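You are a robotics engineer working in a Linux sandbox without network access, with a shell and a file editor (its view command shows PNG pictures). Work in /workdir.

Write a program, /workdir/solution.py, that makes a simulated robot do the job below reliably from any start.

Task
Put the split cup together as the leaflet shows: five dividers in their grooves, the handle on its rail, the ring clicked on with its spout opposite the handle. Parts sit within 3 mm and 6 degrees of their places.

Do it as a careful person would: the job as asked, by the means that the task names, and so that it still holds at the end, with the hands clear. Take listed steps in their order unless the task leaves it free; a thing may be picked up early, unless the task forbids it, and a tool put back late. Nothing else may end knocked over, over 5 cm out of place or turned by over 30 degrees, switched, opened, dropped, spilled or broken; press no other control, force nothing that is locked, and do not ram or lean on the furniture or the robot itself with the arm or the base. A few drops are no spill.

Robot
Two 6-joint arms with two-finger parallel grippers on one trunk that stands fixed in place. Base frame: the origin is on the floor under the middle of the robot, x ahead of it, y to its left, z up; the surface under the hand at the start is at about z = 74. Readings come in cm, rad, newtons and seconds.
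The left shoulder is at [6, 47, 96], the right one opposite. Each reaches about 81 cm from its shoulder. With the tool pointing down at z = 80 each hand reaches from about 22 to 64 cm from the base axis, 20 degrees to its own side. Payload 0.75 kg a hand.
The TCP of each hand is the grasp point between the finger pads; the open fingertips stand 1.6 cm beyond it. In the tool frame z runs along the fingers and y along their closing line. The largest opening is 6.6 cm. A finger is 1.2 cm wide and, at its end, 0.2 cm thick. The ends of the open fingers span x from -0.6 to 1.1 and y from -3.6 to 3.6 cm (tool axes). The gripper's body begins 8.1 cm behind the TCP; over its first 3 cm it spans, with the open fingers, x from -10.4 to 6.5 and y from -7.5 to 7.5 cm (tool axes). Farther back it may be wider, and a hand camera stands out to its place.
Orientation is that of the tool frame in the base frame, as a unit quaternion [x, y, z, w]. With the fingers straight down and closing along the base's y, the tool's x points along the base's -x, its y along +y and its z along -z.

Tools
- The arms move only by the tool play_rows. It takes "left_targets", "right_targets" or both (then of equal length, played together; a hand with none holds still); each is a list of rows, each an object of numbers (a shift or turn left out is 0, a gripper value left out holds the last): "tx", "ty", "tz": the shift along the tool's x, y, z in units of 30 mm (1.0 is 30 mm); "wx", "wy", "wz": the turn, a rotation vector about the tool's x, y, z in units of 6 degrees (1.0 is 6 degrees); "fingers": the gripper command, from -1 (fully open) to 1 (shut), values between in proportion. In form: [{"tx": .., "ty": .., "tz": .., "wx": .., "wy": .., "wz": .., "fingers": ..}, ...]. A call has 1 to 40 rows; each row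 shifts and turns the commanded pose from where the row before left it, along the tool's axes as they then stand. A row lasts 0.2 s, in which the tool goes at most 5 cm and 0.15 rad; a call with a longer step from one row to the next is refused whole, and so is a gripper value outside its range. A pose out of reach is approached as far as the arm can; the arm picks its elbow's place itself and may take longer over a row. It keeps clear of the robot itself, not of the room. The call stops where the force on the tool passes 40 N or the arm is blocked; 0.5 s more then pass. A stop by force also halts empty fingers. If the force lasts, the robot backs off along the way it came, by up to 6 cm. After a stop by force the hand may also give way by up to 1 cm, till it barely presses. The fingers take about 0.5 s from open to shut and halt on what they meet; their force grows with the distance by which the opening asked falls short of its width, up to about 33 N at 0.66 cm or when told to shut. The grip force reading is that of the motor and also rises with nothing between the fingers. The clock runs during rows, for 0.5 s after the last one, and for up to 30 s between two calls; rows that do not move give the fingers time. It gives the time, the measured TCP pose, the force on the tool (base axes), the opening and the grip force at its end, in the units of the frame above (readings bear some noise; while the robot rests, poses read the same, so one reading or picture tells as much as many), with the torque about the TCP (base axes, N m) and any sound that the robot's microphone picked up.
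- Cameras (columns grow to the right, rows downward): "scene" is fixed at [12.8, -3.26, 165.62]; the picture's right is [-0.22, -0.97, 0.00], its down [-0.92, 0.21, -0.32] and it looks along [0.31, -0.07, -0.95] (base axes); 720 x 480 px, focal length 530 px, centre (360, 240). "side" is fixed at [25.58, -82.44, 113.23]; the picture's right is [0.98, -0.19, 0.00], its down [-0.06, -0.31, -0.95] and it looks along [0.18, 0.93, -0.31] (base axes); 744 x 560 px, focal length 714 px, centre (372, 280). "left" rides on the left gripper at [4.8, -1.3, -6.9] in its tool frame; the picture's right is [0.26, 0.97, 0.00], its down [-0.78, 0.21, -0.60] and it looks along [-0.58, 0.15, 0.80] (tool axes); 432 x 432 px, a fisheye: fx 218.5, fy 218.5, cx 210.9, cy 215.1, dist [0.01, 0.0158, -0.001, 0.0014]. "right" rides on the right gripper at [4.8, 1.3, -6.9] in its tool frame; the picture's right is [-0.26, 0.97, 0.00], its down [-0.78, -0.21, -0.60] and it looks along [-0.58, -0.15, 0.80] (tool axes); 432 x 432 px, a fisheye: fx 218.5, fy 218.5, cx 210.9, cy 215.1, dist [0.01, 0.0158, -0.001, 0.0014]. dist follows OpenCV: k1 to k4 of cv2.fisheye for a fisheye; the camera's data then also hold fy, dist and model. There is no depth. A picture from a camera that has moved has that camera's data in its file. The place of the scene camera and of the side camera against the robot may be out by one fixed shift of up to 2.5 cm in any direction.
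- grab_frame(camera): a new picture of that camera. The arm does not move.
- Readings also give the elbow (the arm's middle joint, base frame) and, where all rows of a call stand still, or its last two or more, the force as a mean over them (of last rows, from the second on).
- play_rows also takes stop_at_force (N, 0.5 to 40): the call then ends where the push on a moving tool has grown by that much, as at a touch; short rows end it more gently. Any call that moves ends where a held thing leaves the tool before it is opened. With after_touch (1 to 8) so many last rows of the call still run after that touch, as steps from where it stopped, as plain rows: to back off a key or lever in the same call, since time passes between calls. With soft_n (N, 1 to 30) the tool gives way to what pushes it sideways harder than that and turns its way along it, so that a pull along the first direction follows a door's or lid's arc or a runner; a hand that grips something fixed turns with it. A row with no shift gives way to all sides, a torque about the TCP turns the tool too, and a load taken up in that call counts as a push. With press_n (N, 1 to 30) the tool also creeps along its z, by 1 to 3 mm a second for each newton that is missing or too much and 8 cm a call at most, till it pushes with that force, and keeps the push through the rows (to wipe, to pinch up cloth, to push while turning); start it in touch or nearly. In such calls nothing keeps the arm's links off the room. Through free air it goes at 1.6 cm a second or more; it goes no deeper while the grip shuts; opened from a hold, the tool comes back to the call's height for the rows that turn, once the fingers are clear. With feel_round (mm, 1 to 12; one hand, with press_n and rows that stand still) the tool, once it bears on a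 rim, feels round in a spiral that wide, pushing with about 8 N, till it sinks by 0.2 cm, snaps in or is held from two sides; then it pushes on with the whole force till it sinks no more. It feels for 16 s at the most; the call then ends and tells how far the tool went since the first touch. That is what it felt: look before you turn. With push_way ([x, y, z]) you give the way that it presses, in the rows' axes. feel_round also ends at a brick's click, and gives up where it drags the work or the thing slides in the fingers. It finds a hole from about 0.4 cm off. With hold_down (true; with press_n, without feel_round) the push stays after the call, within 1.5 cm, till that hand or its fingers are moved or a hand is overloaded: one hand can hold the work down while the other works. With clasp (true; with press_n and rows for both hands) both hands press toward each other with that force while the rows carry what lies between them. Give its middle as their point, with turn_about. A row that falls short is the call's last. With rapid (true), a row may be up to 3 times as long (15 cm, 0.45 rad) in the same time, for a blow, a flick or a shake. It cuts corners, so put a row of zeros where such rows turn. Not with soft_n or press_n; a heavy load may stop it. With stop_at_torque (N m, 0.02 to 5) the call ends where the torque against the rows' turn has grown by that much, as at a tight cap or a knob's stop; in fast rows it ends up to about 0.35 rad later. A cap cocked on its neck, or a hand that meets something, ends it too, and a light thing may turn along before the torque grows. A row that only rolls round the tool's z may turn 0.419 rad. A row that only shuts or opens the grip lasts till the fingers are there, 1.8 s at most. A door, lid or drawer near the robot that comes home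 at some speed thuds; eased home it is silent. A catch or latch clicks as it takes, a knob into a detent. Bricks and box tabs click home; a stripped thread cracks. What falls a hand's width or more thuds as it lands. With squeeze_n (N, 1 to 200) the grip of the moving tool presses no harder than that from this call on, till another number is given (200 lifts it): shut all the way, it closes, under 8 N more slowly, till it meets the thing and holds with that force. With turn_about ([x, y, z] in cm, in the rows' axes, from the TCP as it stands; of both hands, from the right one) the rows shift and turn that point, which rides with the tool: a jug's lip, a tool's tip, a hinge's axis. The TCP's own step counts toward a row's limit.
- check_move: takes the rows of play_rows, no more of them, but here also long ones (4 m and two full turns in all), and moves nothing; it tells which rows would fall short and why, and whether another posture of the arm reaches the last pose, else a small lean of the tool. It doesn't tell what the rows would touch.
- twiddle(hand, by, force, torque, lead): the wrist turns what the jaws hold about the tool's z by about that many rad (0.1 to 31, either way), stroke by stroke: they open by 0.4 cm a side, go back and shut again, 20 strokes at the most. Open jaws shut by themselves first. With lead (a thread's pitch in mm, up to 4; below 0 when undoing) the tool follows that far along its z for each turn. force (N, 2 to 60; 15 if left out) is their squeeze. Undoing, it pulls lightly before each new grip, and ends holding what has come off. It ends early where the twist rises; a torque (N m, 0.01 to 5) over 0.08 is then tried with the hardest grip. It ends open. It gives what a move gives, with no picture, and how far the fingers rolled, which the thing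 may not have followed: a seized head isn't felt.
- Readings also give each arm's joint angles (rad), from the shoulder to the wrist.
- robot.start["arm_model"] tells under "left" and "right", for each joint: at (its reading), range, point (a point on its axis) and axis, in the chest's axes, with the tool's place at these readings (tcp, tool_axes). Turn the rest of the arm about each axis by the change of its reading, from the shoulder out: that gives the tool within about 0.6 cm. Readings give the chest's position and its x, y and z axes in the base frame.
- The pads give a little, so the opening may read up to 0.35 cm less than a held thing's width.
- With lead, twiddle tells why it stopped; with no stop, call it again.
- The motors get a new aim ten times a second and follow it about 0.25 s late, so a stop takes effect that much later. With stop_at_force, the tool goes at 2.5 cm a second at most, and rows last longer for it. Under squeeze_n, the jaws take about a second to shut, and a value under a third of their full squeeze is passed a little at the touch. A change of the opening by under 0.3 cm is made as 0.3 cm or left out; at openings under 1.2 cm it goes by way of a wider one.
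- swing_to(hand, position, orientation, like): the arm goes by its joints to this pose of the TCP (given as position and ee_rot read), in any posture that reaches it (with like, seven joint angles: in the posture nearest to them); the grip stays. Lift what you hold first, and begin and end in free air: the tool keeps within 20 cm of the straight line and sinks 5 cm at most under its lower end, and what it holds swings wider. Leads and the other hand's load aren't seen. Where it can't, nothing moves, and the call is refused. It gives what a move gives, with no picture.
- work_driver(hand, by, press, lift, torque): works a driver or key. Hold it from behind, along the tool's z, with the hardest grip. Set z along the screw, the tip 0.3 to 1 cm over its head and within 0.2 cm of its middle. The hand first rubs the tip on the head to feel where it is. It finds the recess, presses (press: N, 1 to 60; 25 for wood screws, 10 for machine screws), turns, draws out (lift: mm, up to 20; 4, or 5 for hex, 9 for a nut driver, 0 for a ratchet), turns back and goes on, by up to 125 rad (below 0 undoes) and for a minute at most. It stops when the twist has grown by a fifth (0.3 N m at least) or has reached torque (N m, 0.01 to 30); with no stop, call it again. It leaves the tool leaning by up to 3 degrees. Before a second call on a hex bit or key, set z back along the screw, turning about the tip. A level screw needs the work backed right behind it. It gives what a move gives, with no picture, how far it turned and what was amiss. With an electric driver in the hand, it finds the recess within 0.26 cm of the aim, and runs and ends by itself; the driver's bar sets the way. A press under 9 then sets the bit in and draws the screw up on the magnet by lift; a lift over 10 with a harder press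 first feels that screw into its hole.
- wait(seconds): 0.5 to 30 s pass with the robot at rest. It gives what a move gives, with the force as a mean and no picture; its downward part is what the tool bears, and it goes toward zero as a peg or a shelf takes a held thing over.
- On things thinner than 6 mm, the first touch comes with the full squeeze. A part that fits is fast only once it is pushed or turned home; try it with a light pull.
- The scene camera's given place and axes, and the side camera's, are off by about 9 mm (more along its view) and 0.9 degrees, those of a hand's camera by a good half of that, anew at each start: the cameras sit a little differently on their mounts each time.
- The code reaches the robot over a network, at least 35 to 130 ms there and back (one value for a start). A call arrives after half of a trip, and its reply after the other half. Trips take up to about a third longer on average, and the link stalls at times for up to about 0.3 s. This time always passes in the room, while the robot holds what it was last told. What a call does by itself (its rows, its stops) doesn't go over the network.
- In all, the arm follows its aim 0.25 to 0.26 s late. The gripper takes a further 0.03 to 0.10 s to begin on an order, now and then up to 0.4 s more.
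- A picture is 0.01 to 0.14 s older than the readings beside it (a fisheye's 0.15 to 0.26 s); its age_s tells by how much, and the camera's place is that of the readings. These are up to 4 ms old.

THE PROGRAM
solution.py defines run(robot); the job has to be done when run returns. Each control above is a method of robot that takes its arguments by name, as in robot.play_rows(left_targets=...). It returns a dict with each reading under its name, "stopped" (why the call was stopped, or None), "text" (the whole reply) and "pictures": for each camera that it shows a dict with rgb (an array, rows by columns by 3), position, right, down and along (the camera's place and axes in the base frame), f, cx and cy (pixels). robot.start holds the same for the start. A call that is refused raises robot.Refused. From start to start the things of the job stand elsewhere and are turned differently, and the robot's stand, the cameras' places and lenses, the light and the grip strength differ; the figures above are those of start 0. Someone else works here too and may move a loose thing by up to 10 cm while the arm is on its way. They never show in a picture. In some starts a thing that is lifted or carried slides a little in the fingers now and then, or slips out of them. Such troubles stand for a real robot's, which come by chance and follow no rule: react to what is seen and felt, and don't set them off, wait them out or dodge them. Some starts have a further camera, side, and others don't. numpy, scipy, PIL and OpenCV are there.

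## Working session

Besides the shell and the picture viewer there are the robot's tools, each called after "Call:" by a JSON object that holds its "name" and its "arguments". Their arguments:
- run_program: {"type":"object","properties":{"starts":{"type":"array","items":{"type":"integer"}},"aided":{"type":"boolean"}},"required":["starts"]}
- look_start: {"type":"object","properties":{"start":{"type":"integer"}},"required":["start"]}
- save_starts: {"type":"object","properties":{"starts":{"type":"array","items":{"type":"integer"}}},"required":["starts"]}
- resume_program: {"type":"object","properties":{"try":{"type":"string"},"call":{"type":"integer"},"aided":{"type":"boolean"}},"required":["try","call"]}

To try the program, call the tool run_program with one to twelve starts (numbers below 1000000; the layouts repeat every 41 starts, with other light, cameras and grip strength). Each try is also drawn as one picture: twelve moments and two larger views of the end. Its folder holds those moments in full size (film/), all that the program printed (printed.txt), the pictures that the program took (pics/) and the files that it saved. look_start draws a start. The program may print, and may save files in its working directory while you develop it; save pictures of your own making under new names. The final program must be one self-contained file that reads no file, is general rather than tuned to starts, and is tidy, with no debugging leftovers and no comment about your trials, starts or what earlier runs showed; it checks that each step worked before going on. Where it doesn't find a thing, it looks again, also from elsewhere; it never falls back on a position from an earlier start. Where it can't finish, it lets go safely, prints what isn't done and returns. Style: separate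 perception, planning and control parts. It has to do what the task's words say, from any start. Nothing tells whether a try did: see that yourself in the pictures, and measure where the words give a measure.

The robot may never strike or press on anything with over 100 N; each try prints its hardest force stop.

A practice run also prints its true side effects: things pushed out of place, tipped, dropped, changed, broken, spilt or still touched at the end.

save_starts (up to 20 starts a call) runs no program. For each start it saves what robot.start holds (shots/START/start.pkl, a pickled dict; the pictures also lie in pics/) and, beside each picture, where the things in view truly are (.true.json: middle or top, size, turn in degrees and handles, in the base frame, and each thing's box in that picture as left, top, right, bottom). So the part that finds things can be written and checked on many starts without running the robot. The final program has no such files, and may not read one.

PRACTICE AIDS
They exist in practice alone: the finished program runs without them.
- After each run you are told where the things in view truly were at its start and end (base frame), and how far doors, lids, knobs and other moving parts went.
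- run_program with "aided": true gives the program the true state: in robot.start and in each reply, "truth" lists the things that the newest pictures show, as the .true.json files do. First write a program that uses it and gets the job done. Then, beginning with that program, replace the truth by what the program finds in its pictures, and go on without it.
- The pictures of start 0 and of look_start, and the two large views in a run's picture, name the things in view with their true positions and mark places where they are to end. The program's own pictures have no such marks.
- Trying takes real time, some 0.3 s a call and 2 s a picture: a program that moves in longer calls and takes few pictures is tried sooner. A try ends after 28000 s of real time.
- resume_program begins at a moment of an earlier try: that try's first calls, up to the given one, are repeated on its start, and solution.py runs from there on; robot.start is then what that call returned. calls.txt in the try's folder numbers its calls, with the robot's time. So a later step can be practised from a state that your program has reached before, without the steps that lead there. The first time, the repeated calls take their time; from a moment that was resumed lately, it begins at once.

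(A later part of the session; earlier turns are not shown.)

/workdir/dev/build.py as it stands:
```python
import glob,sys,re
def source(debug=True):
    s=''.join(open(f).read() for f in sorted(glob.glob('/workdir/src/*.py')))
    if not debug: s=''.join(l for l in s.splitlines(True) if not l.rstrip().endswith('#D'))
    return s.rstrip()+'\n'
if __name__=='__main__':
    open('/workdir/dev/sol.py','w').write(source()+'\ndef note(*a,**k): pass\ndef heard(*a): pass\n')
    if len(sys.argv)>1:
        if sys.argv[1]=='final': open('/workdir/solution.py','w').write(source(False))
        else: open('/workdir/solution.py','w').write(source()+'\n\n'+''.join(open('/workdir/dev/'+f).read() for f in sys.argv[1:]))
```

```bash
cd /workdir; ls; ls src dev runs | head -150; wc -l src/*
```

```text
dev
pics
runs
shots
solution.py
src
start0
view
dev:
__pycache__
build.py
c1.py
cases.py
cm0.pkl
cm16.pkl
cm3.pkl
cm5.pkl
crop.py
cupM.pkl
cupviews.pkl
cupviews2.pkl
d11.py
data0.py
e.py
ed.py
ent.py
f1.py
f2.pkl
f2.py
f3.pkl
f3.py
f4.py
fake.py
g1.py
geo.py
grips.py
h_data.py
h_log.py
h_probe.py
h_settle.py
handle.pkl
kin0.py
last.py
lg.sh
lib0.py
m1.py
m2.py
m3.py
m4.py
m5.py
m6.py
moved.py
r1.pkl
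r1.py
r2.py
refine.py
ring.pkl
sheet.py
show.py
sol.py
src_v1
t.py
t1.py
t10.py
t11.py
t2.py
t3.py
t3x.py
t4.py
t5.py
t6.py
t7.py
t8.py
t9.py
tab.py
viz.py
why.py

runs:
003_start0
004_start0
005_start0
006_start0
006_start16
006_start3
006_start5
007_start0
008_start0
009_start0
009_start3
010_start3
011_start1
011_start10
011_start11
011_start12
011_start2
011_start4
011_start6
011_start7
011_start8
011_start9
012_start0
013_start0
014_start0
015_start0
016_start0
016_start1
016_start2
017_start0
018_start0
018_start10
018_start11
018_start12
018_start2
018_start3
018_start4
018_start5
018_start6
018_start7
018_start8
018_start9
019_start7
020_start7
021_start0
021_start10
021_start11
021_start13
021_start2
021_start24
021_start3
021_start4
021_start6
021_start7
021_start8
021_start9
022_start14
022_start15
022_start17
022_start18
022_start19
022_start20
022_start21
022_start22
022_start23
022_start25
022_start26
022_start27

src:
00_geometry.py
10_models.py
20_perception.py
30_kinematics.py
35_scene.py
40_planning.py
50_control.py
60_task.py
  200 src/00_geometry.py
  102 src/10_models.py
  415 src/20_perception.py
  147 src/30_kinematics.py
  301 src/35_scene.py
  328 src/40_planning.py
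  163 src/50_control.py
  463 src/60_task.py
 2119 total
```

```bash
cd /workdir; cat src/60_task.py
```

```text
# ======================================================================================
# Handling things
# ======================================================================================

CLOSE_LOOK = 2.6        # height above a grasp of the last look


class Handler:
    """Looks for things, takes them, carries them and leaves them."""

    def __init__(self, robot):
        self.scene = Scene()
        self.estimator = Estimator([self.scene.cup] + self.scene.parts)
        self.eyes = Eyes(robot, self.scene, self.estimator)
        self.arms = {hand: Arm(robot, hand, self.estimator) for hand in SIDE}

    # ---- moving ----

    def travel(self, arm, goal, ignoring=(), floors=(SAFE_HEIGHT,)):
        points = swept_points(arm.gap, arm.load, arm.grip)
        poses = route(arm.hand, arm.aim, goal, points, self.scene.standing(*ignoring), floors)
        if poses is None:
            raise Trouble("there is no clear way for the %s arm" % arm.hand)
        arm.glide(poses, 2.5 if arm.load else 3.5, eased=True)
        arm.take_stock()

    def park(self, arm):
        if norm((arm.aim - parking(arm.hand))[:3, 3]) > 6:
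            self.travel(arm, parking(arm.hand))

    def use(self, hand):
        """The arm that works next; the other one makes way."""
        for other in self.arms.values():
            if other.hand != hand:
                self.park(other)
        return self.arms[hand]

    # ---- looking ----

    def calibrate(self, arm):
        arm.open_to(MAX_GAP)
        for view in [None, parking(arm.hand)] + [tool_at((30, y * -SIDE[arm.hand], 102), 0, 0) for y in (35, 25, 45)]:
            if view is not None:
                self.travel(arm, view)
            if self.eyes.calibrate(arm):
                return
        raise Trouble("the %s hand's camera doesn't show its fingers" % arm.hand)

    def overviews(self, skip):
        """Pictures of the table from the fixed cameras and then from the hands, leaving out the first few."""
        views = [(camera, None) for camera in self.eyes.fixed_cameras]
        views += [(hand, y * SIDE[hand]) for y in (-18, -2, -36) for hand in self.scene.free_hands]
        for camera, y in views[skip % len(views):]:
            if y is None:
                for arm in self.arms.values():
                    self.park(arm)
                yield self.eyes.overview(camera)
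            else:
                arm = self.use(camera)
                arm.open_to(MAX_GAP)
                self.travel(arm, tool_at((36, y, 104), 0, -25 * DEG))
                yield self.eyes.hand_overview(arm)

    def survey(self, things, skip=0):
        """Finds these things wherever they stand on the table."""
        for picture in self.overviews(skip):
            if self.scene.table is None:
                self.eyes.spot_furniture(picture)
            things = [thing for thing in things if not self.eyes.spot(picture, thing)]
            if not things:
                return
        raise Trouble("the %s can't be found" % things[0].name)

    def looks(self, arm):
        """Pictures from where a hand is, and then from higher up and aside."""
        yield self.eyes.picture(arm)
        for aside, up in ((2, 2), (-5, 5)):
            self.travel(arm, shift(z=up) @ arm.aim @ shift(y=aside * SIDE[arm.hand]))
            yield self.eyes.picture(arm)

    def find(self, arm, thing):
        """Measures a thing with a hand's camera; gives the picture."""
        for picture in self.looks(arm):
            if self.eyes.locate(arm, picture, thing):
                return picture
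        raise Lost(thing)

    def view(self, thing, headings, ahead):
        """Takes a free hand's camera to look at a thing, along one of that hand's headings; gives the arm, or None."""
        target, obstacles = thing.pose[:3, 3] + thing.shape.high[2] / 2 * Z, self.scene.standing()
        poses = {hand: viewpoint(hand, self.estimator.mounts[hand], target, headings[hand], ahead, obstacles)
                 for hand in self.scene.free_hands}
        hand = min((hand for hand in poses if poses[hand] is not None), key=lambda h: effort(h, poses[h]), default=None)
        if hand is None:
            return None
        arm = self.use(hand)
        arm.open_to(MAX_GAP)
        self.travel(arm, poses[hand])
        return arm

    def look_at(self, thing):
        arm = self.view(thing, {hand: bearing(hand, thing.pose[:3, 3]) for hand in SIDE}, 6 * DEG)
        if arm:
            self.find(arm, thing)

    def examine_cup(self, with_rail):
        """Makes sure of the line of the cup's grooves, and if asked, of the end at which its rail is."""
        cup = self.scene.cup
        votes = np.exp(-(wrap(2 * (CUP_YAWS - yaw_of(cup.pose))) / (24 * DEG)) ** 2)
        for detour in (0, 180, 50, 0, -50, 0, 120, -120, 0):
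            heading = yaw_of(cup.pose) + (180 + detour) * DEG
            arm = self.view(cup, dict.fromkeys(SIDE, heading), 12 * DEG) or self.view(cup, dict.fromkeys(SIDE, heading + np.pi), 12 * DEG)
            if arm is None:
                continue
            votes = 0.8 * votes + self.eyes.cup_votes(arm, self.find(arm, cup))
            change = wrap(votes.argmax() * DEG - yaw_of(cup.pose))
            lead = lead_of(votes if with_rail else np.maximum(votes[:180], votes[180:]))
            note('examine', arm.hand, detour, change / DEG, votes.max(), lead)  #D
            if abs(change) > 3 * DEG and (with_rail or lead > 1.2 or abs(change) < 170 * DEG):
                self.estimator.put(cup, cup.pose @ turn(Z, change), STANDING * [1, 1, 1, 1, 1, 0.3])
            if abs(wrap(2 * change)) < 8 * DEG and votes.max() > 2.2 and lead > 1.0:
                return
        raise Trouble("the cup's grooves can't be made out")

    # ---- taking and leaving ----

    def grip(self, thing, grasp):
        """Shuts a hand on a thing; gives the arm."""
        arm = self.use(grasp.hand)
        arm.open_to(grasp.opening if thing.seen_close else MAX_GAP)
        far_look = height = max(SAFE_HEIGHT + 3.5 - (thing.pose @ grasp.pose)[2, 3], 6)
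        for _ in range(7):
            close = height == CLOSE_LOOK
            self.travel(arm, shift(z=height) @ thing.pose @ grasp.pose, self.scene.neighbours(thing) if close else ())
            if close:
                arm.settle(arm.aim, tolerance=0.25)
            self.find(arm, thing)
            goal = thing.pose @ grasp.pose
            miss = norm((goal - arm.pose)[:2, 3]) + 3 * norm(to_twist(inverse(arm.pose) @ goal)[3:])
            note('approach', thing.name, arm.hand, height, miss)  #D
            if miss > 4 or joints_for(arm.hand, goal)[2] < 0.4:
                raise Trouble("the %s has to be taken another way" % thing.name)
            if close and miss < 0.6:
                break
            height = CLOSE_LOOK if miss < 2 else far_look
            arm.open_to(grasp.opening)
        else:
            raise Trouble("the hand doesn't come to rest over the " + thing.name)
        if not arm.descend([shift(z=CLOSE_LOOK - 0.4) @ goal, goal], 0.8):
            raise Trouble("the fingers landed on something")
        grip = inverse(arm.pose) @ thing.pose
        arm.open_to(0)
        note('shut', thing.name, arm.gap, arm.lag, to_twist(grip @ grasp.pose))  #D
        if not max(grasp.width - 0.4, EMPTY_GAP) < arm.gap < grasp.width + 0.4:
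            arm.open_to(grasp.opening)
            raise Lost(thing, "wasn't between the fingers")
        slid = to_twist(grip @ grasp.pose) * [1, 0, 1, 0, 1, 0]
        arm.load, arm.grip, thing.grasp = thing, from_twist(slid) @ inverse(grasp.pose), grasp
        return arm

    def take(self, thing, grasp):
        arm = self.grip(thing, grasp)
        if thing.slot is not None:
            self.draw_from_rack(arm)
        else:
            arm.lift(CARRY_HEIGHT)
        arm.take_stock()
        return arm

    def draw_from_rack(self, arm):
        """Lifts a divider leaning toward the rack's middle; leaning away, it would wedge and take the rack along."""
        divider = arm.load
        foot, inward = (arm.aim @ arm.grip)[:3, 3], -np.sign(divider.slot) * self.scene.rack.pose[:3, 1]
        level = upright(*foot, yaw_of(arm.aim @ arm.grip)) @ inverse(arm.grip)
        arm.glide([shift(z=height) @ about(foot + Z, turn(np.cross(Z, inward), lean * DEG)) @ level
                   for height, lean in ((0.1, 1.5), (1.0, 2.0), (2.8, 2.5))], 0.4)
        divider.slot = None
        arm.lift(7.2, 1.5)

    def let_go(self, arm, opening, rise):
        arm.unload()
        arm.open_to(opening)
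        arm.lift(rise)
        arm.take_stock()

    def set_down(self, arm, place):
        """Carries the held thing low over the table and stands it there."""
        thing, opening = arm.load, arm.load.grasp.opening
        self.eyes.measure_grip(arm, self.eyes.picture(arm))
        self.travel(arm, shift(z=CARRY_HEIGHT) @ place @ inverse(arm.grip), floors=TABLE + np.array([CARRY_HEIGHT, 7, 10.5]))
        self.eyes.measure_grip(arm, self.eyes.picture(arm))
        arm.descend([shift(z=height) @ place @ inverse(arm.grip) for height in (2.0, -0.2)], 0.4)
        note('set down', arm.lag, (arm.pose @ arm.grip)[2, 3])  #D
        self.let_go(arm, opening, 4)
        self.estimator.put(thing, upright(*thing.pose[:2, 3], TABLE, yaw_of(thing.pose)), JUST_LEFT)

    def move_thing(self, thing, place, grasp):
        arm = self.take(thing, grasp)
        self.set_down(arm, place)
        self.find(arm, thing)

    def slide_rack(self, divider, grasp, distance):
        """Slides the rack along its length by one of its dividers."""
        arm, rack = self.grip(divider, grasp), self.scene.rack
        try:
            arm.glide([shift(*distance * rack.pose[:3, 1]) @ arm.aim], 0.4, eased=True)
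            self.scene.rack_slid += distance
        finally:
            if arm.load:
                self.let_go(arm, grasp.opening, 6)
        self.eyes.place_rack(rack.pose @ shift(y=distance))
        self.find(arm, divider)


# ======================================================================================
# The job
# ======================================================================================

def foot_miss(shape, pose, wanted):
    """How far the foot of a shape is from where it should be, along each axis."""
    foot = shape.corners[shape.corners[:, 2] < 0.01]
    if shape is HANDLE:
        foot = foot[foot[:, 0] < -1.5]
    return np.abs(apply(pose, foot) - apply(wanted, foot)).max(0)


class Job(Handler):
    """The leaflet's steps.  Each can be begun again after a trouble."""

    def prepare(self):
        for arm in self.arms.values():
            self.calibrate(arm)
            self.park(arm)
        self.survey(self.scene.loose_things)

    def stand_cup(self, forced=False):
        """Moves the cup if the arms reach it clearly better elsewhere; tells whether it did."""
        plan = plan_cup_move(self.scene, forced)
        if plan:
            self.move_thing(self.scene.cup, *plan)
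        return plan is not None

    def place_cup(self):
        for thing in (self.scene.ring, self.scene.handle, self.scene.dividers[0]):
            if not thing.seen_close:
                self.look_at(thing)
        self.examine_cup(with_rail=False)
        self.stand_cup()
        self.examine_cup(with_rail=True)

    def rearrange(self, part, seat):
        """Moves the cup or a part that can't be fitted as they stand; tells whether there was a way to."""
        if self.stand_cup():
            return True
        if part.grasp and not part.is_divider:
            self.put_down(self.arms[part.grasp.hand])
            return True
        move = None if part.is_divider else plan_part_move(self.scene, part, seat)
        if move:
            self.move_thing(part, *move)
            return True
        return bool(ways_to_take(self.scene, part, False, self.scene.cup)) and self.stand_cup(forced=True)

    def fetch(self, parts, seat):
        """Takes one of these parts so that it can be fitted; gives the arm and the seat."""
        scene = self.scene
        if not scene.cup.seen_close:
            self.examine_cup(with_rail=True)
        if not (parts[0].is_divider or parts[0].seen_close):
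            self.look_at(parts[0])
        for _ in range(4):
            plan = plan_fitting(scene, parts, seat)
            if plan:
                part, seat, grasp = plan
                if not part.grasp:
                    self.take(part, grasp)
                return self.use(grasp.hand), seat
            if not self.rearrange(parts[0], seat):
                break
        raise Trouble("the %s can't be brought to the cup" % parts[0].name)

    # ---- leading a part into the cup ----

    def observe_fitting(self, arm):
        """Measures the cup and the held part; gives the part's pose in the cup's frame."""
        cup, picture = self.scene.cup, self.eyes.picture(arm)
        self.eyes.measure_grip(arm, picture)
        covered = arm.load is self.scene.ring and (inverse(cup.pose) @ arm.load.pose)[2, 3] < CUP_HEIGHT + 2.3
        if not self.eyes.locate(arm, picture, cup, search=not covered) and not covered:
            raise Lost(cup)
        return inverse(cup.pose) @ arm.pose @ arm.grip

    def tool_for(self, arm, pose):
        """The tool's pose that brings the held part to this pose in the cup's frame."""
        goal = self.scene.cup.pose @ pose @ inverse(arm.grip)
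        if joints_for(arm.hand, goal)[2] < 0.3:
            raise Trouble("the cup is out of the %s arm's reach" % arm.hand)
        return goal

    def hover(self, arm, pose, tolerance):
        """Brings the held part to rest over the cup, within a tolerance along the cup's axes."""
        for rise in (2.8, 0.7):
            self.travel(arm, shift(z=rise) @ self.tool_for(arm, pose))
            self.observe_fitting(arm)
        for attempt in range(6):
            goal = self.tool_for(arm, pose)
            if norm((goal - arm.aim)[:2, 3]) > 1.5:
                self.travel(arm, shift(z=2.5) @ goal)
            arm.settle(goal)
            miss = foot_miss(arm.load.shape, self.observe_fitting(arm), pose)
            note('hover', miss)  #D
            if (miss < np.array(tolerance) * (1 + 0.2 * attempt)).all():
                return
        raise Trouble("the %s doesn't come to rest over its place" % arm.load.name)

    def feed(self, arm, poses, speed):
        arm.glide([self.tool_for(arm, pose) for pose in poses], speed)

    def lead(self, arm, poses, tolerance, corrections=0):
        """Leads the held part slowly through these poses in the cup; tells whether it got to the last one."""
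        self.feed(arm, poses, 0.25)
        for left in range(corrections, -1, -1):
            now = self.observe_fitting(arm)
            miss = foot_miss(arm.load.shape, now, poses[-1])
            note('led' if corrections else 'entered', arm.lag, to_twist(inverse(poses[-1]) @ now), miss)  #D
            if (miss < tolerance).all() or not left or miss.max() > 0.8:
                break
            arm.take_stock(0.7)
            self.feed(arm, poses[-1:], 0.25)
        return (miss < tolerance).all()

    def enter(self, arm, seat, over, leaning, inside):
        """Leads the held part a little way into the cup, again if it doesn't go in; gives its pose there.

        over, leaning, inside: how closely it has to keep to its way at these three stages.
        """
        for _ in range(4):
            way = [seat @ pose for pose in entry_way(arm.load.shape, inverse(arm.grip))]
            self.hover(arm, way[0], over)
            if self.lead(arm, way[1:3], leaning, corrections=2) and self.lead(arm, way[3:], inside):
                return way[-1]
            self.withdraw(arm)
        raise Misfit("the %s doesn't go in" % arm.load.name)

    def leave_seated(self, arm, seat, opening, rise):
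        """Lets go of a part in the cup and makes sure that it stays on its seat."""
        part, cup = arm.load, self.scene.cup
        self.let_go(arm, opening, rise)
        part.seat = seat
        for picture in self.looks(arm):
            if part is self.scene.ring or self.eyes.locate(arm, picture, cup):
                if self.eyes.is_seated(arm, picture, part):
                    return
        part.seat = None
        raise Lost(part, "isn't on its seat")

    # ---- the steps ----

    def fit_divider(self, groove):
        colour, scene = groove[0], self.scene
        if len(scene.free_hands) == 2:
            move = plan_rack_move(scene)
            if move:
                self.slide_rack(*move)
        arm, seat = self.fetch(scene.loose_dividers(colour), divider_seat(*groove))
        entered = self.enter(arm, seat, (0.2, 0.12, 0.5), (0.22, 0.16, 0.3), (0.6, 0.3, 0.7))
        fingertips = apply(inverse(arm.grip), FINGERTIP)[2] + seat[2, 3]
        self.feed(arm, [entered, shift(z=5.2) @ seat, shift(z=max(0.3, CUP_HEIGHT - 1.1 - fingertips)) @ seat], 0.5)
        note('down', arm.lag)  #D
        self.leave_seated(arm, seat, 0.9, 3)

    def fit_handle(self):
        arm, seat = self.fetch([self.scene.handle], HANDLE_SEAT)
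        entered = self.enter(arm, seat, (0.15, 0.07, 0.5), (0.3, 0.15, 0.35), (0.3, 0.3, 0.8))
        self.feed(arm, [entered, shift(z=-0.2) @ seat], 0.5)
        note('down', arm.lag)  #D
        if arm.lag > 0.5:
            arm.press(8, 1.6)
        self.leave_seated(arm, seat, 3.2, 5)

    def fit_ring(self):
        arm, seat = self.fetch([self.scene.ring], RING_SEAT)
        arm.sounds = ""
        self.enter(arm, seat, (0.12, 0.2, 0.5), (0.3, 0.35, 0.5), (0.4, 0.6, 0.8))
        for force in (26, 30, 30):
            arm.press(force, 2.4)
            if "snap" in arm.sounds:
                return self.leave_seated(arm, seat, 2.6, 5)
        raise Misfit("the ring doesn't click on")

    def finish(self):
        for arm in self.arms.values():
            self.park(arm)

    # ---- carrying on after troubles ----

    def withdraw(self, arm):
        """Lifts a hand, and what it holds, clear of the work."""
        lowest = apply(arm.pose, swept_points(arm.gap, arm.load, arm.grip))[:, 2].min()
        if lowest < SAFE_HEIGHT and not (arm.load and not arm.load.grasp.for_fitting):
            arm.lift(SAFE_HEIGHT - lowest)
            arm.take_stock()

    def put_down(self, arm):
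        self.eyes.measure_grip(arm, self.eyes.picture(arm))
        place = plan_set_down(self.scene, arm.load)
        if place is None:
            raise Trouble("there is no free place for the " + arm.load.name)
        self.set_down(arm, place)

    def recover(self, trouble):
        scene = self.scene
        for arm in self.arms.values():
            self.withdraw(arm)
            take_anew = arm.load and isinstance(trouble, Misfit) and not arm.load.is_divider
            if take_anew or (arm.load and not arm.load.grasp.for_fitting):
                self.put_down(arm)
        if isinstance(trouble, Lost):
            lost = trouble.thing
            lost.seen_close = False
            lost.times_lost += 1
            self.survey(scene.loose_things)
            if lost.times_lost > 1:
                self.survey([scene.rack if lost.is_divider else lost], skip=lost.times_lost - 1)

    def persist(self, step):
        trouble = None
        for _ in range(6):
            try:
                if trouble:
                    self.recover(trouble)
                return step()
            except Trouble as new_trouble:
                trouble = new_trouble
                note('TROUBLE', trouble)  #D
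                print('trouble:', trouble)  #D
        raise trouble

    def assemble(self):
        dividers = [functools.partial(self.fit_divider, groove) for groove in GROOVES]
        for step in [self.prepare, self.place_cup, *dividers, self.fit_handle, self.fit_ring, self.finish]:
            self.persist(step)

    def give_up(self):
        """Leaves what is held on the table and takes the hands away, as far as that can be done."""
        for arm in self.arms.values():
            for step in (self.withdraw, self.put_down, self.park):
                if arm.load or step != self.put_down:
                    with contextlib.suppress(Trouble):
                        step(arm)


def run(robot):
    job = Job(robot)
    try:
        job.assemble()
        print("The split cup is put together.")
    except Trouble as trouble:
        for arm in job.arms.values(): job.eyes.picture(arm)  #D
        job.give_up()
        job.eyes.overview("scene")  #D
        missing = [part.name for part in job.scene.parts if part.seat is None]
        print("Stopped because %s.  Not fitted: %s." % (trouble, ", ".join(missing) or "nothing"))
```

```bash
cd /workdir; cat src/35_scene.py src/50_control.py
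```

```text
# ======================================================================================
# The scene and its tracking
# ======================================================================================

ALL_YAWS = np.arange(0, 360, 10) * DEG
STANDING = np.array([1.5, 1.5, 0.03, 0.004, 0.004, 0.2])     # doubt about a thing just found on the table
JUST_LEFT = STANDING * [0.4, 0.4, 1, 1, 1, 0.3]
IN_RACK = np.array([1.0, 1.0, 0.08, 0.035, 0.004, 0.08])


@dataclass(eq=False)
class Thing:
    name: str
    shape: Shape
    marks: list = None
    pose: np.ndarray = None
    seen_close: bool = False    # a hand's camera has found it where it now stands
    seat: np.ndarray = None     # its place in the cup, once it is there
    slot: int = None            # a divider's place in the rack, while it is there
    grasp: object = None        # how it is held, while it is in a hand
    times_lost: int = 0

    @property
    def is_divider(self):
        return self.shape in DIVIDERS.values()


class Scene:
    """What is known of the things on the table."""

    def __init__(self):
        self.cup = Thing("cup", CUP, CUP_MARKS)
        self.handle = Thing("handle", HANDLE, HANDLE_MARKS)
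        self.ring = Thing("ring", RING, RING_MARKS)
        self.dividers = [Thing(colour + " divider", DIVIDERS[colour], slot=slot) for colour, slot in RACK_SLOTS]
        self.rack = Thing("rack", RACK)
        self.leaflet = Thing("leaflet", LEAFLET, LEAFLET_MARKS)
        self.table = None
        self.rack_slid = 0      # how far the robot has slid the rack along its length
        self.parts = self.dividers + [self.handle, self.ring]

    @property
    def empty_grooves(self):
        taken = [divider.seat[1, 3] for divider in self.dividers if divider.seat is not None]
        return [groove for groove in GROOVES if divider_seat(*groove)[1, 3] not in taken]

    @property
    def fitted(self):
        return [(part.shape, part.seat) for part in self.parts if part.seat is not None]

    @property
    def racked(self):
        return [(divider.shape.colour, divider.slot) for divider in self.dividers if divider.slot is not None]

    @property
    def free_hands(self):
        return [hand for hand in SIDE if not any(thing.grasp and thing.grasp.hand == hand for thing in [self.cup] + self.parts)]

    @property
    def loose_things(self):
        """What stands on the table by itself and is still needed."""
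        things = [self.rack] * bool(self.racked) + [self.cup, self.ring, self.handle]
        return [thing for thing in things if thing.seat is None and not thing.grasp]

    def loose_dividers(self, colour):
        """The dividers of a colour that aren't in the cup; one that is in a hand comes first."""
        dividers = [divider for divider in self.dividers if divider.shape.colour == colour and divider.seat is None]
        return sorted(dividers, key=lambda divider: divider.grasp is None)

    def open_seats(self):
        """The parts that are still to be fitted, with their seats, in the leaflet's order."""
        loose = {colour: self.loose_dividers(colour) for colour in DIVIDERS}
        pairs = [(loose[groove[0]].pop(0), divider_seat(*groove)) for groove in self.empty_grooves]
        return pairs + [(part, seat) for part, seat in ((self.handle, HANDLE_SEAT), (self.ring, RING_SEAT)) if part.seat is None]

    def neighbours(self, thing):
        """What the fingers come close to when they take a thing."""
        return [thing] if thing.slot is None else [self.rack] + self.dividers

    def place_of(self, thing):
        return thing.pose if thing.seat is None else self.cup.pose @ thing.seat

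    def standing(self, *without):
        """Shapes and poses of all that isn't in a hand; leaving out the cup leaves out what it holds."""
        things = [thing for thing in [self.cup, self.rack, self.leaflet] + self.parts
                  if thing.pose is not None and not thing.grasp and thing not in without]
        return [(thing.shape, self.place_of(thing)) for thing in things if thing.seat is None or self.cup in things]

    def is_vacant(self, spots, thing):
        """Which spots lie before the leaflet and under no other thing."""
        vacant = np.ones(spots.shape[:-1], bool)
        for shape, pose in self.standing(thing):
            local = apply(inverse(pose), spots + 0.9 * Z)
            vacant &= local[..., 1] < LEAFLET.low[1] + 3 if shape is LEAFLET else ~shape.hull.holds(local)
        return vacant


def slot_pose(rack_pose, slot):
    return rack_pose @ shift(0, RACK_PITCH * slot, RACK_FLOOR)


class Eyes:
    """Keeps the scene and the arms' errors up to date from pictures."""

    def __init__(self, robot, scene, estimator):
        self.robot, self.scene, self.estimator = robot, scene, estimator
        self.fixed_cameras = [camera for camera in ("scene", "side") if camera in robot.start["pictures"]]
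        self.gains = {}

    def _grab(self, camera):
        return self.robot.grab_frame(camera=camera)["pictures"][camera]

    def overview(self, camera):
        data = self._grab(camera)
        axes = Rotation.from_matrix(np.array([data["right"], data["down"], data["along"]]).T).as_matrix()
        pose = frame(axes, data["position"])
        return Picture(data, pose, Picture(data, pose).table_gains())

    def camera_pose(self, arm):
        return arm.pose @ self.estimator.mounts[arm.hand]

    def picture(self, arm):
        arm.rest()
        data, pose = self._grab(arm.hand), self.camera_pose(arm)
        self.estimator.moved_to(arm.hand, arm.joints)
        if arm.hand not in self.gains:
            self.gains[arm.hand] = Picture(data, pose).table_gains()
        return Picture(data, pose, self.gains[arm.hand])

    def hand_overview(self, arm):
        picture = self.picture(arm)
        picture.blockers = [(make_fingers(MAX_GAP), inverse(self.estimator.mounts[arm.hand]))]
        return picture

    def calibrate(self, arm):
        """Finds the hand camera's place from the open fingers; tells whether they showed clearly."""
        found = fit(self.picture(arm), make_fingers(MAX_GAP), inverse(nominal_mount(arm.hand)),
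                    [0.5, 0.5, 0.5, 0.01, 0.01, 0.01], reach=28)
        note('mount', arm.hand, found)  #D
        if found.support > 0.88:
            self.estimator.mounts[arm.hand] = inverse(found.pose)
        return found.support > 0.88

    def _set_up(self, picture, arm, thing):
        """Tells the picture where it was taken and what may hide the thing in it."""
        picture.pose, tool = self.camera_pose(arm), inverse(self.estimator.mounts[arm.hand])
        picture.blockers = [(shape, inverse(picture.pose) @ pose) for shape, pose in self.scene.standing(thing)]
        picture.blockers.append((make_fingers(round(min(arm.gap, MAX_GAP), 1)), tool))
        if arm.load and arm.load is not thing:
            picture.blockers.append((arm.load.shape, tool @ arm.grip))

    def _fit(self, picture, thing, guess, slack, reach, prior=None):
        cues = None
        if thing is self.scene.cup:
            cues = functools.partial(cup_cues, empty_grooves=self.scene.empty_grooves, parts=self.scene.fitted)
        return fit(picture, thing.shape, guess, slack, reach, cues, prior)

    # ---- from afar ----

    def spot_furniture(self, picture):
        self.scene.table = table_outline(picture)
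        score, pose = candidates(picture, LEAFLET_MARKS, (70, -4), 30, np.arange(-130, -49, 2) * DEG)[0]
        self.scene.leaflet.pose = pose if score > 0.75 else None

    def spot(self, picture, thing):
        """Looks for a thing all over the table; tells whether it is there."""
        if thing is self.scene.rack:
            return self._find_rack(picture, (42, 10), 32, np.arange(-180, 0, 4) * DEG)
        best = self._search(picture, thing, (42, -6), 40, [0.5, 0.5, 0.3, 0.01, 0.01, 0.2], 4)
        pose = picture.pose @ best.pose
        note('spot', thing.name, best, pose)  #D
        if best.support < 0.5:
            return False
        if not thing.seen_close or norm((pose - thing.pose)[:2, 3]) > 4:
            self._settle_on(thing, pose)
            thing.seen_close = False
        return True

    # ---- searching ----

    def _settle_on(self, thing, pose):
        self.estimator.put(thing, upright(*pose[:2, 3], TABLE, yaw_of(pose)), STANDING)

    def _find_rack(self, picture, centre, radius, yaws):
        score, pose = candidates(picture, rack_marks(self.scene.racked), centre, radius, yaws)[0]
        note('rack', round(score, 2), pose)  #D
        if score > 0.45:
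            self.place_rack(pose)
        return score > 0.45

    def place_rack(self, pose):
        self.scene.rack.pose = pose
        for divider in self.scene.dividers:
            if divider.slot is not None:
                self.estimator.put(divider, slot_pose(pose, divider.slot), IN_RACK)
                divider.seen_close = False

    def _search(self, picture, thing, centre, radius, slack, reach):
        """The best fit of a thing that stands on the table somewhere round a spot."""
        allowed = functools.partial(self.scene.is_vacant, thing=thing)
        if thing is not self.scene.cup:
            guesses = candidates(picture, thing.marks, centre, radius, ALL_YAWS, 5, allowed)
            return max((self._fit(picture, thing, inverse(picture.pose) @ pose, slack, reach) for _, pose in guesses),
                       key=Fit.merit)
        yaws = np.array([0.0 if thing.pose is None else yaw_of(thing.pose)])
        rim = max((fit(picture, CUP, inverse(picture.pose) @ pose, slack[:5] + [0.001], reach, rim_cues)
                   for _, pose in candidates(picture, thing.marks, centre, radius, yaws, 3, allowed)), key=Fit.merit)
        rim.pose = self._turned(picture, rim.pose, np.inf if thing.pose is None else 25 * DEG)
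        return self._fit(picture, thing, rim.pose, slack[:5] + [0.02], 3)

    def _turned(self, picture, pose, doubt):
        """The cup's pose with the turn that the picture speaks for most."""
        votes = cup_yaw_votes(picture, pose, self.scene.empty_grooves, self.scene.fitted)
        return pose @ turn(Z, CUP_YAWS[np.argmax(votes - 0.3 * (wrap(CUP_YAWS) / doubt) ** 2)])

    # ---- from a hand's camera ----

    def locate(self, arm, picture, thing, search=True):
        """Measures a thing that stands on the table or in the rack; tells whether the picture shows it."""
        self._set_up(picture, arm, thing)
        found = self._track(arm, picture, thing) if thing.seen_close else None
        if found is None or (search and found.support < 0.8):
            found = self._rediscover(arm, picture, thing, found)
        note('locate', thing.name, found, picture=picture, thing=thing, eyes=self)  #D
        if not found.is_sound():
            return False
        self.estimator.observe(arm.hand, arm.joints, thing, found)
        thing.seen_close = True
        return True

    def _track(self, arm, picture, thing):
        expected = inverse(picture.pose) @ thing.pose
        doubt = self.estimator.doubt(arm.hand, arm.joints, thing) + [0.08, 0.08, 0.05, 0.005, 0.005, 0.01]
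        pixels = picture.focal[0] * norm(doubt[:2]) / norm(apply(expected, thing.shape.pivot))
        reach = float(np.clip(2.5 * pixels, 6, 14))
        if thing is self.scene.cup:
            rim = fit(picture, CUP, expected, np.r_[doubt[:5], 0.001], reach, rim_cues)
            if rim.is_sound():
                return self._fit(picture, thing, self._turned(picture, rim.pose, doubt[5] + 2 * DEG), doubt, 4)
        return self._fit(picture, thing, expected, doubt, reach)

    def _rediscover(self, arm, picture, thing, tracked):
        """Searches round a thing's last place; keeps the tracked fit unless the search finds a better one."""
        slack = [1, 1, 1, 0.06, 0.06, 0.15]
        if thing.slot is None:
            found = self._search(picture, thing, thing.pose[:2, 3], 13, slack, 12)
        else:
            rack = self.scene.rack.pose
            yaws = yaw_of(rack) + np.arange(-42, 43, 3) * DEG
            score, rack = candidates(picture, rack_marks(self.scene.racked), rack[:2, 3], 13, yaws)[0]
            if tracked is None or not tracked.is_sound():
                self._find_rack(picture, rack[:2, 3], 1, np.array([yaw_of(rack)]))
                self._set_up(picture, arm, thing)
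            found = self._fit(picture, thing, inverse(picture.pose) @ slot_pose(rack, thing.slot), slack, 12)
        if tracked is not None and tracked.is_sound():
            same = norm(apply(found.pose, thing.shape.pivot) - apply(tracked.pose, thing.shape.pivot)) < 0.4
            if found.merit() < tracked.merit() + 0.05 or (same and thing is self.scene.cup):
                return tracked
        if found.is_sound() and thing.slot is None:
            self._settle_on(thing, picture.pose @ found.pose)
        return found

    def cup_votes(self, arm, picture):
        """The evidence for each turn of the cup in the base frame, by degrees."""
        self._set_up(picture, arm, self.scene.cup)
        pose = inverse(picture.pose) @ self.scene.cup.pose
        votes = cup_yaw_votes(picture, pose, self.scene.empty_grooves, self.scene.fitted)
        return np.roll(votes, round(yaw_of(self.scene.cup.pose) / DEG))

    def is_seated(self, arm, picture, part):
        """Whether the picture shows a part on its seat in the cup."""
        self._set_up(picture, arm, part)
        pivot, expected = shift(*part.shape.pivot), inverse(picture.pose) @ self.scene.cup.pose @ part.seat
        guess = inverse(picture.pose) @ part.pose if part is self.scene.ring else expected
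        slack = [0.01, 0.05, 0.05, 0.002, 0.01, 0.01] if part.is_divider else [0.4, 0.4, 0.4, 0.04, 0.04, 0.1]
        found = fit(picture, part.shape, guess, slack, 12, lambda picture, *where: part_cues(picture, part.shape, *where))
        miss = to_twist(inverse(expected @ pivot) @ found.pose @ pivot)
        note('seated', part.name, found, miss)  #D
        drift = 2.5 if part is self.scene.ring else 0.5     # pressing the ring on drags the cup, whose rim is then hidden
        return found.support > 0.55 and found.count >= 8 and (np.abs(miss) < [drift, drift, 0.55, 0.07, 0.07, 6 * DEG]).all()

    def measure_grip(self, arm, picture):
        """Measures how the held thing sits in the fingers; tells whether the picture shows it."""
        thing, mount = arm.load, self.estimator.mounts[arm.hand]
        self._set_up(picture, arm, thing)
        across = np.abs(arm.grip[1, :3])
        slack, expected = np.r_[0.5 - 0.4 * across, 0.03 + 0.12 * across], inverse(mount) @ arm.grip
        found = self._fit(picture, thing, expected, slack * [0.25, 0.25, 0.25, 0.15, 0.15, 0.15], 8)
        if found.support < 0.9:
            slides = [about((0, 0, 0.8), turn(Y, angle * DEG) @ shift(z=drop))
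                      for angle in (-24, -12, 0, 12, 24) for drop in (0, 0.7, 1.4)] if found.support < 0.75 else [np.eye(4)]
            best = max((self._fit(picture, thing, inverse(mount) @ slide @ arm.grip, slack, 12) for slide in slides), key=Fit.merit)
            found = best if best.merit() > found.merit() + 0.1 else found
        note('grip', thing.name, found, mount @ found.pose, picture=picture, thing=thing, eyes=self)  #D
        if found.is_sound():
            arm.grip = mount @ found.pose
            thing.grasp = replace(thing.grasp, pose=inverse(arm.grip), cost=0.0)
        thing.pose = arm.pose @ arm.grip
        return found.is_sound()


# ======================================================================================
# Control
# ======================================================================================

FRICTION = np.array([0.005, 0.014, 0.007, 0.002, 0.003, 0.007])    # how far each joint trails its command
EMPTY_GAP = 0.06        # shut fingers that read less hold nothing


class Trouble(Exception):
    """A step didn't work out."""


class Misfit(Trouble):
    """A held part doesn't go onto its seat."""


class Lost(Trouble):
    """A thing isn't where it was thought to be."""

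    def __init__(self, thing, how="isn't where it was"):
        super().__init__("the %s %s" % (thing.name, how))
        self.thing = thing


def pace(start, end, speed):
    """How many rows a move takes at this many cm a row."""
    twist = to_twist(inverse(start) @ end)
    return max(norm(twist[:3]) / speed, norm(twist[3:]) / min(0.14, 0.05 * speed))


class Arm:
    """Moves one arm through true poses, making up for its reading errors and its friction."""

    def __init__(self, robot, hand, estimator):
        self.robot, self.hand, self.estimator = robot, hand, estimator
        self._read(robot.start)
        self.command = tool_pose(hand, self.joints)
        self.goal = self.joints         # the readings last aimed at
        self.ways = np.zeros(6)         # the direction in which each joint last turned
        self.opening = None             # the gap last asked for
        self.sounds = ""                # all that was heard while the arm moved
        self.load, self.grip = None, np.eye(4)      # the thing held, and its pose in the tool's frame

    def _read(self, reply):
        self.joints = np.delete(reply[self.hand + "_joint angles"], 2)
        self.gap = reply[self.hand + "_finger_gap"]

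    @property
    def pose(self):
        return self.estimator.true_pose(self.hand, self.joints)

    @property
    def aim(self):
        return self.estimator.true_pose(self.hand, self.goal)

    def _play(self, rows, **options):
        for first in range(0, len(rows), 40):
            try:
                reply = self.robot.play_rows(**{self.hand + "_targets": rows[first:first + 40]}, **options)
            except self.robot.Refused as refusal:
                reply = {**self.robot.wait(seconds=0.5), "stopped": str(refusal)}
            self._read(reply)
            self.sounds += str(reply.get("heard", ""))
            heard(reply, self)  #D
            if reply["stopped"]:
                self.command, self.goal, self.opening = tool_pose(self.hand, self.joints), self.joints, None
            self._check_load()
            if reply["stopped"]:
                raise Trouble("the %s arm was stopped: %s" % (self.hand, reply["stopped"]))

    def _check_load(self):
        if self.load and self.gap < EMPTY_GAP:
            raise Lost(self.unload(), "slipped out of the fingers")

    def unload(self):
        thing, self.load = self.load, None
        thing.grasp = None
        self.estimator.put(thing, self.pose @ self.grip, JUST_LEFT)
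        return thing

    def _command(self, joint_commands):
        rows = []
        for joints in joint_commands:
            start, end = self.command, tool_pose(self.hand, joints)
            count = max(1, int(np.ceil(pace(start, end, 4.5))))
            for step in range(1, count + 1):
                pose = between(start, end, step / count)
                twist = to_twist(inverse(self.command) @ pose) / np.repeat([3.0, 6 * DEG], 3)
                rows.append(dict(zip(("tx", "ty", "tz", "wx", "wy", "wz"), twist.tolist())))
                self.command = pose
        self._play(rows + [{"tz": 0.0}])

    def follow(self, path):
        """Goes through these joint readings, one to a row."""
        commands = []
        for joints in path:
            change = joints - self.goal
            self.ways = np.where(np.abs(change) > 0.0004, np.sign(change), self.ways)
            self.goal = joints
            commands.append(joints + self.ways * FRICTION)
        self._command(commands)

    def glide(self, poses, speed, eased=False):
        """Goes through these poses on straight lines, at this many cm a row."""
        poses = [self.aim] + list(poses)
        marks = np.cumsum([0] + [pace(a, b, speed) + 1e-6 for a, b in zip(poses, poses[1:])])
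        shares = np.linspace(0, 1, int(marks[-1] * (1.3 if eased else 1)) + 3)[1:]
        if eased:
            shares = shares - 0.6 * np.sin(2 * np.pi * shares) / (2 * np.pi)
        places = np.interp(shares * marks[-1], marks, np.arange(len(poses))).clip(0, len(poses) - 1 - 1e-9)
        self.follow([self.estimator.readings_for(self.hand, between(poses[int(at)], poses[int(at) + 1], at % 1))
                     for at in places])

    @property
    def lag(self):
        """How far the tool stays above its goal, as when something is in its way."""
        return (self.pose - self.aim)[2, 3]

    def lift(self, height, speed=1.0):
        self.glide([shift(z=height) @ self.aim], speed, eased=True)

    def press(self, force, seconds):
        """Pushes straight down."""
        way = (self.pose[:3, :3].T @ -Z).tolist()
        self._play([{"tz": 0.0}] * round(seconds / 0.2), press_n=force, push_way=way)
        self.command, self.goal = tool_pose(self.hand, self.joints + self.ways * FRICTION), self.joints

    def take_stock(self, trust=1.0):
        """After a move through free air: the command has drifted by as much as the arm has missed its goal."""
        self.command = tool_pose(self.hand, self.goal + self.ways * FRICTION + trust * (self.joints - self.goal))

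    def settle(self, pose, onward=-Z, tolerance=0.08):
        """Comes to rest on a nearby pose, with the joints' play taken up for a move in the onward direction."""
        self.goal = self.estimator.readings_for(self.hand, pose)
        ahead = self.estimator.readings_for(self.hand, shift(*onward) @ pose) - self.goal
        self.ways = np.where(ahead < -0.0004, -1.0, 1.0)
        end, back = self.goal + self.ways * FRICTION, self.ways * (2 * FRICTION + 0.009)
        for trust in (1.0, 0.8, 0.6, 0.6):
            self._command([end - share * back for share in (1, 1, 0.5, 0.2, 0.07, 0)])
            self.take_stock(trust)
            if norm((self.pose - pose)[:3, 3] * [1, 1, 0.5]) < tolerance:
                break

    def descend(self, poses, speed):
        """Goes down through these poses, and on by as much as friction has held it back; tells whether it got there."""
        self.glide(poses, speed)
        for _ in range(2):
            if self.lag > 0.4:
                note('held back', self.lag)  #D
                self.take_stock(min(1, 1 / self.lag))
                self.glide(poses[-1:], speed)
        return self.lag < 0.7

    def open_to(self, gap):
        if gap != self.opening:
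            self.opening = gap
            self._play([{"fingers": 1 - 2 * gap / MAX_GAP}] * 2)

    def rest(self):
        self._read(self.robot.wait(seconds=0.5))
        self._check_load()
```

```bash
cd /workdir/dev; python3 build.py h_log.py; timeout 500 python3 fake.py 'range(8)' '[0]' a 2>&1 | tail -20
```

```text
0 0 True bR0.5 yR0.5 yR0.9 rR0.5 rR0.6 hR0.6 rR0.7 [35.0, -11.0] -19 5s
1 0 True cR*0.5 bL0.3 yL0.3 rL0.4 hR0.6 rR0.4 [34.0, -2.0] -58 4s
2 0 True cL*1.7 bL1.2 yL1.4 rL1.6 rL1.5 hR2.6 rR0.1 [31.0, -10.0] -72 4s
3 0 True cL*0.4 bL0.7 yL0.7 rL0.7 hL*0.5 hL0.2 rR0.6 [26.0, 4.0] -91 6s
4 0 True cL*0.2 bL0.9 yL0.8 yL1.0 rL0.8 rL0.9 hL1.4 rR1.1 [33.0, 4.0] -63 4s
5 0 True bL1.0 yL0.9 yL1.1 rL1.0 hR*1.8 hL1.1 rR0.4 [31.0, 0.0] -120 6s
6 0 True cR*0.2 bL0.2 yL0.3 rL0.3 hR1.5 rR0.1 [29.0, -5.0] 122 6s
7 0 True cR*0.8 bL0.6 yL0.5 yL0.7 rL0.6 rL0.7 hR1.0 rR0.3 [30.0, -4.0] 119 4s
bad 0
```

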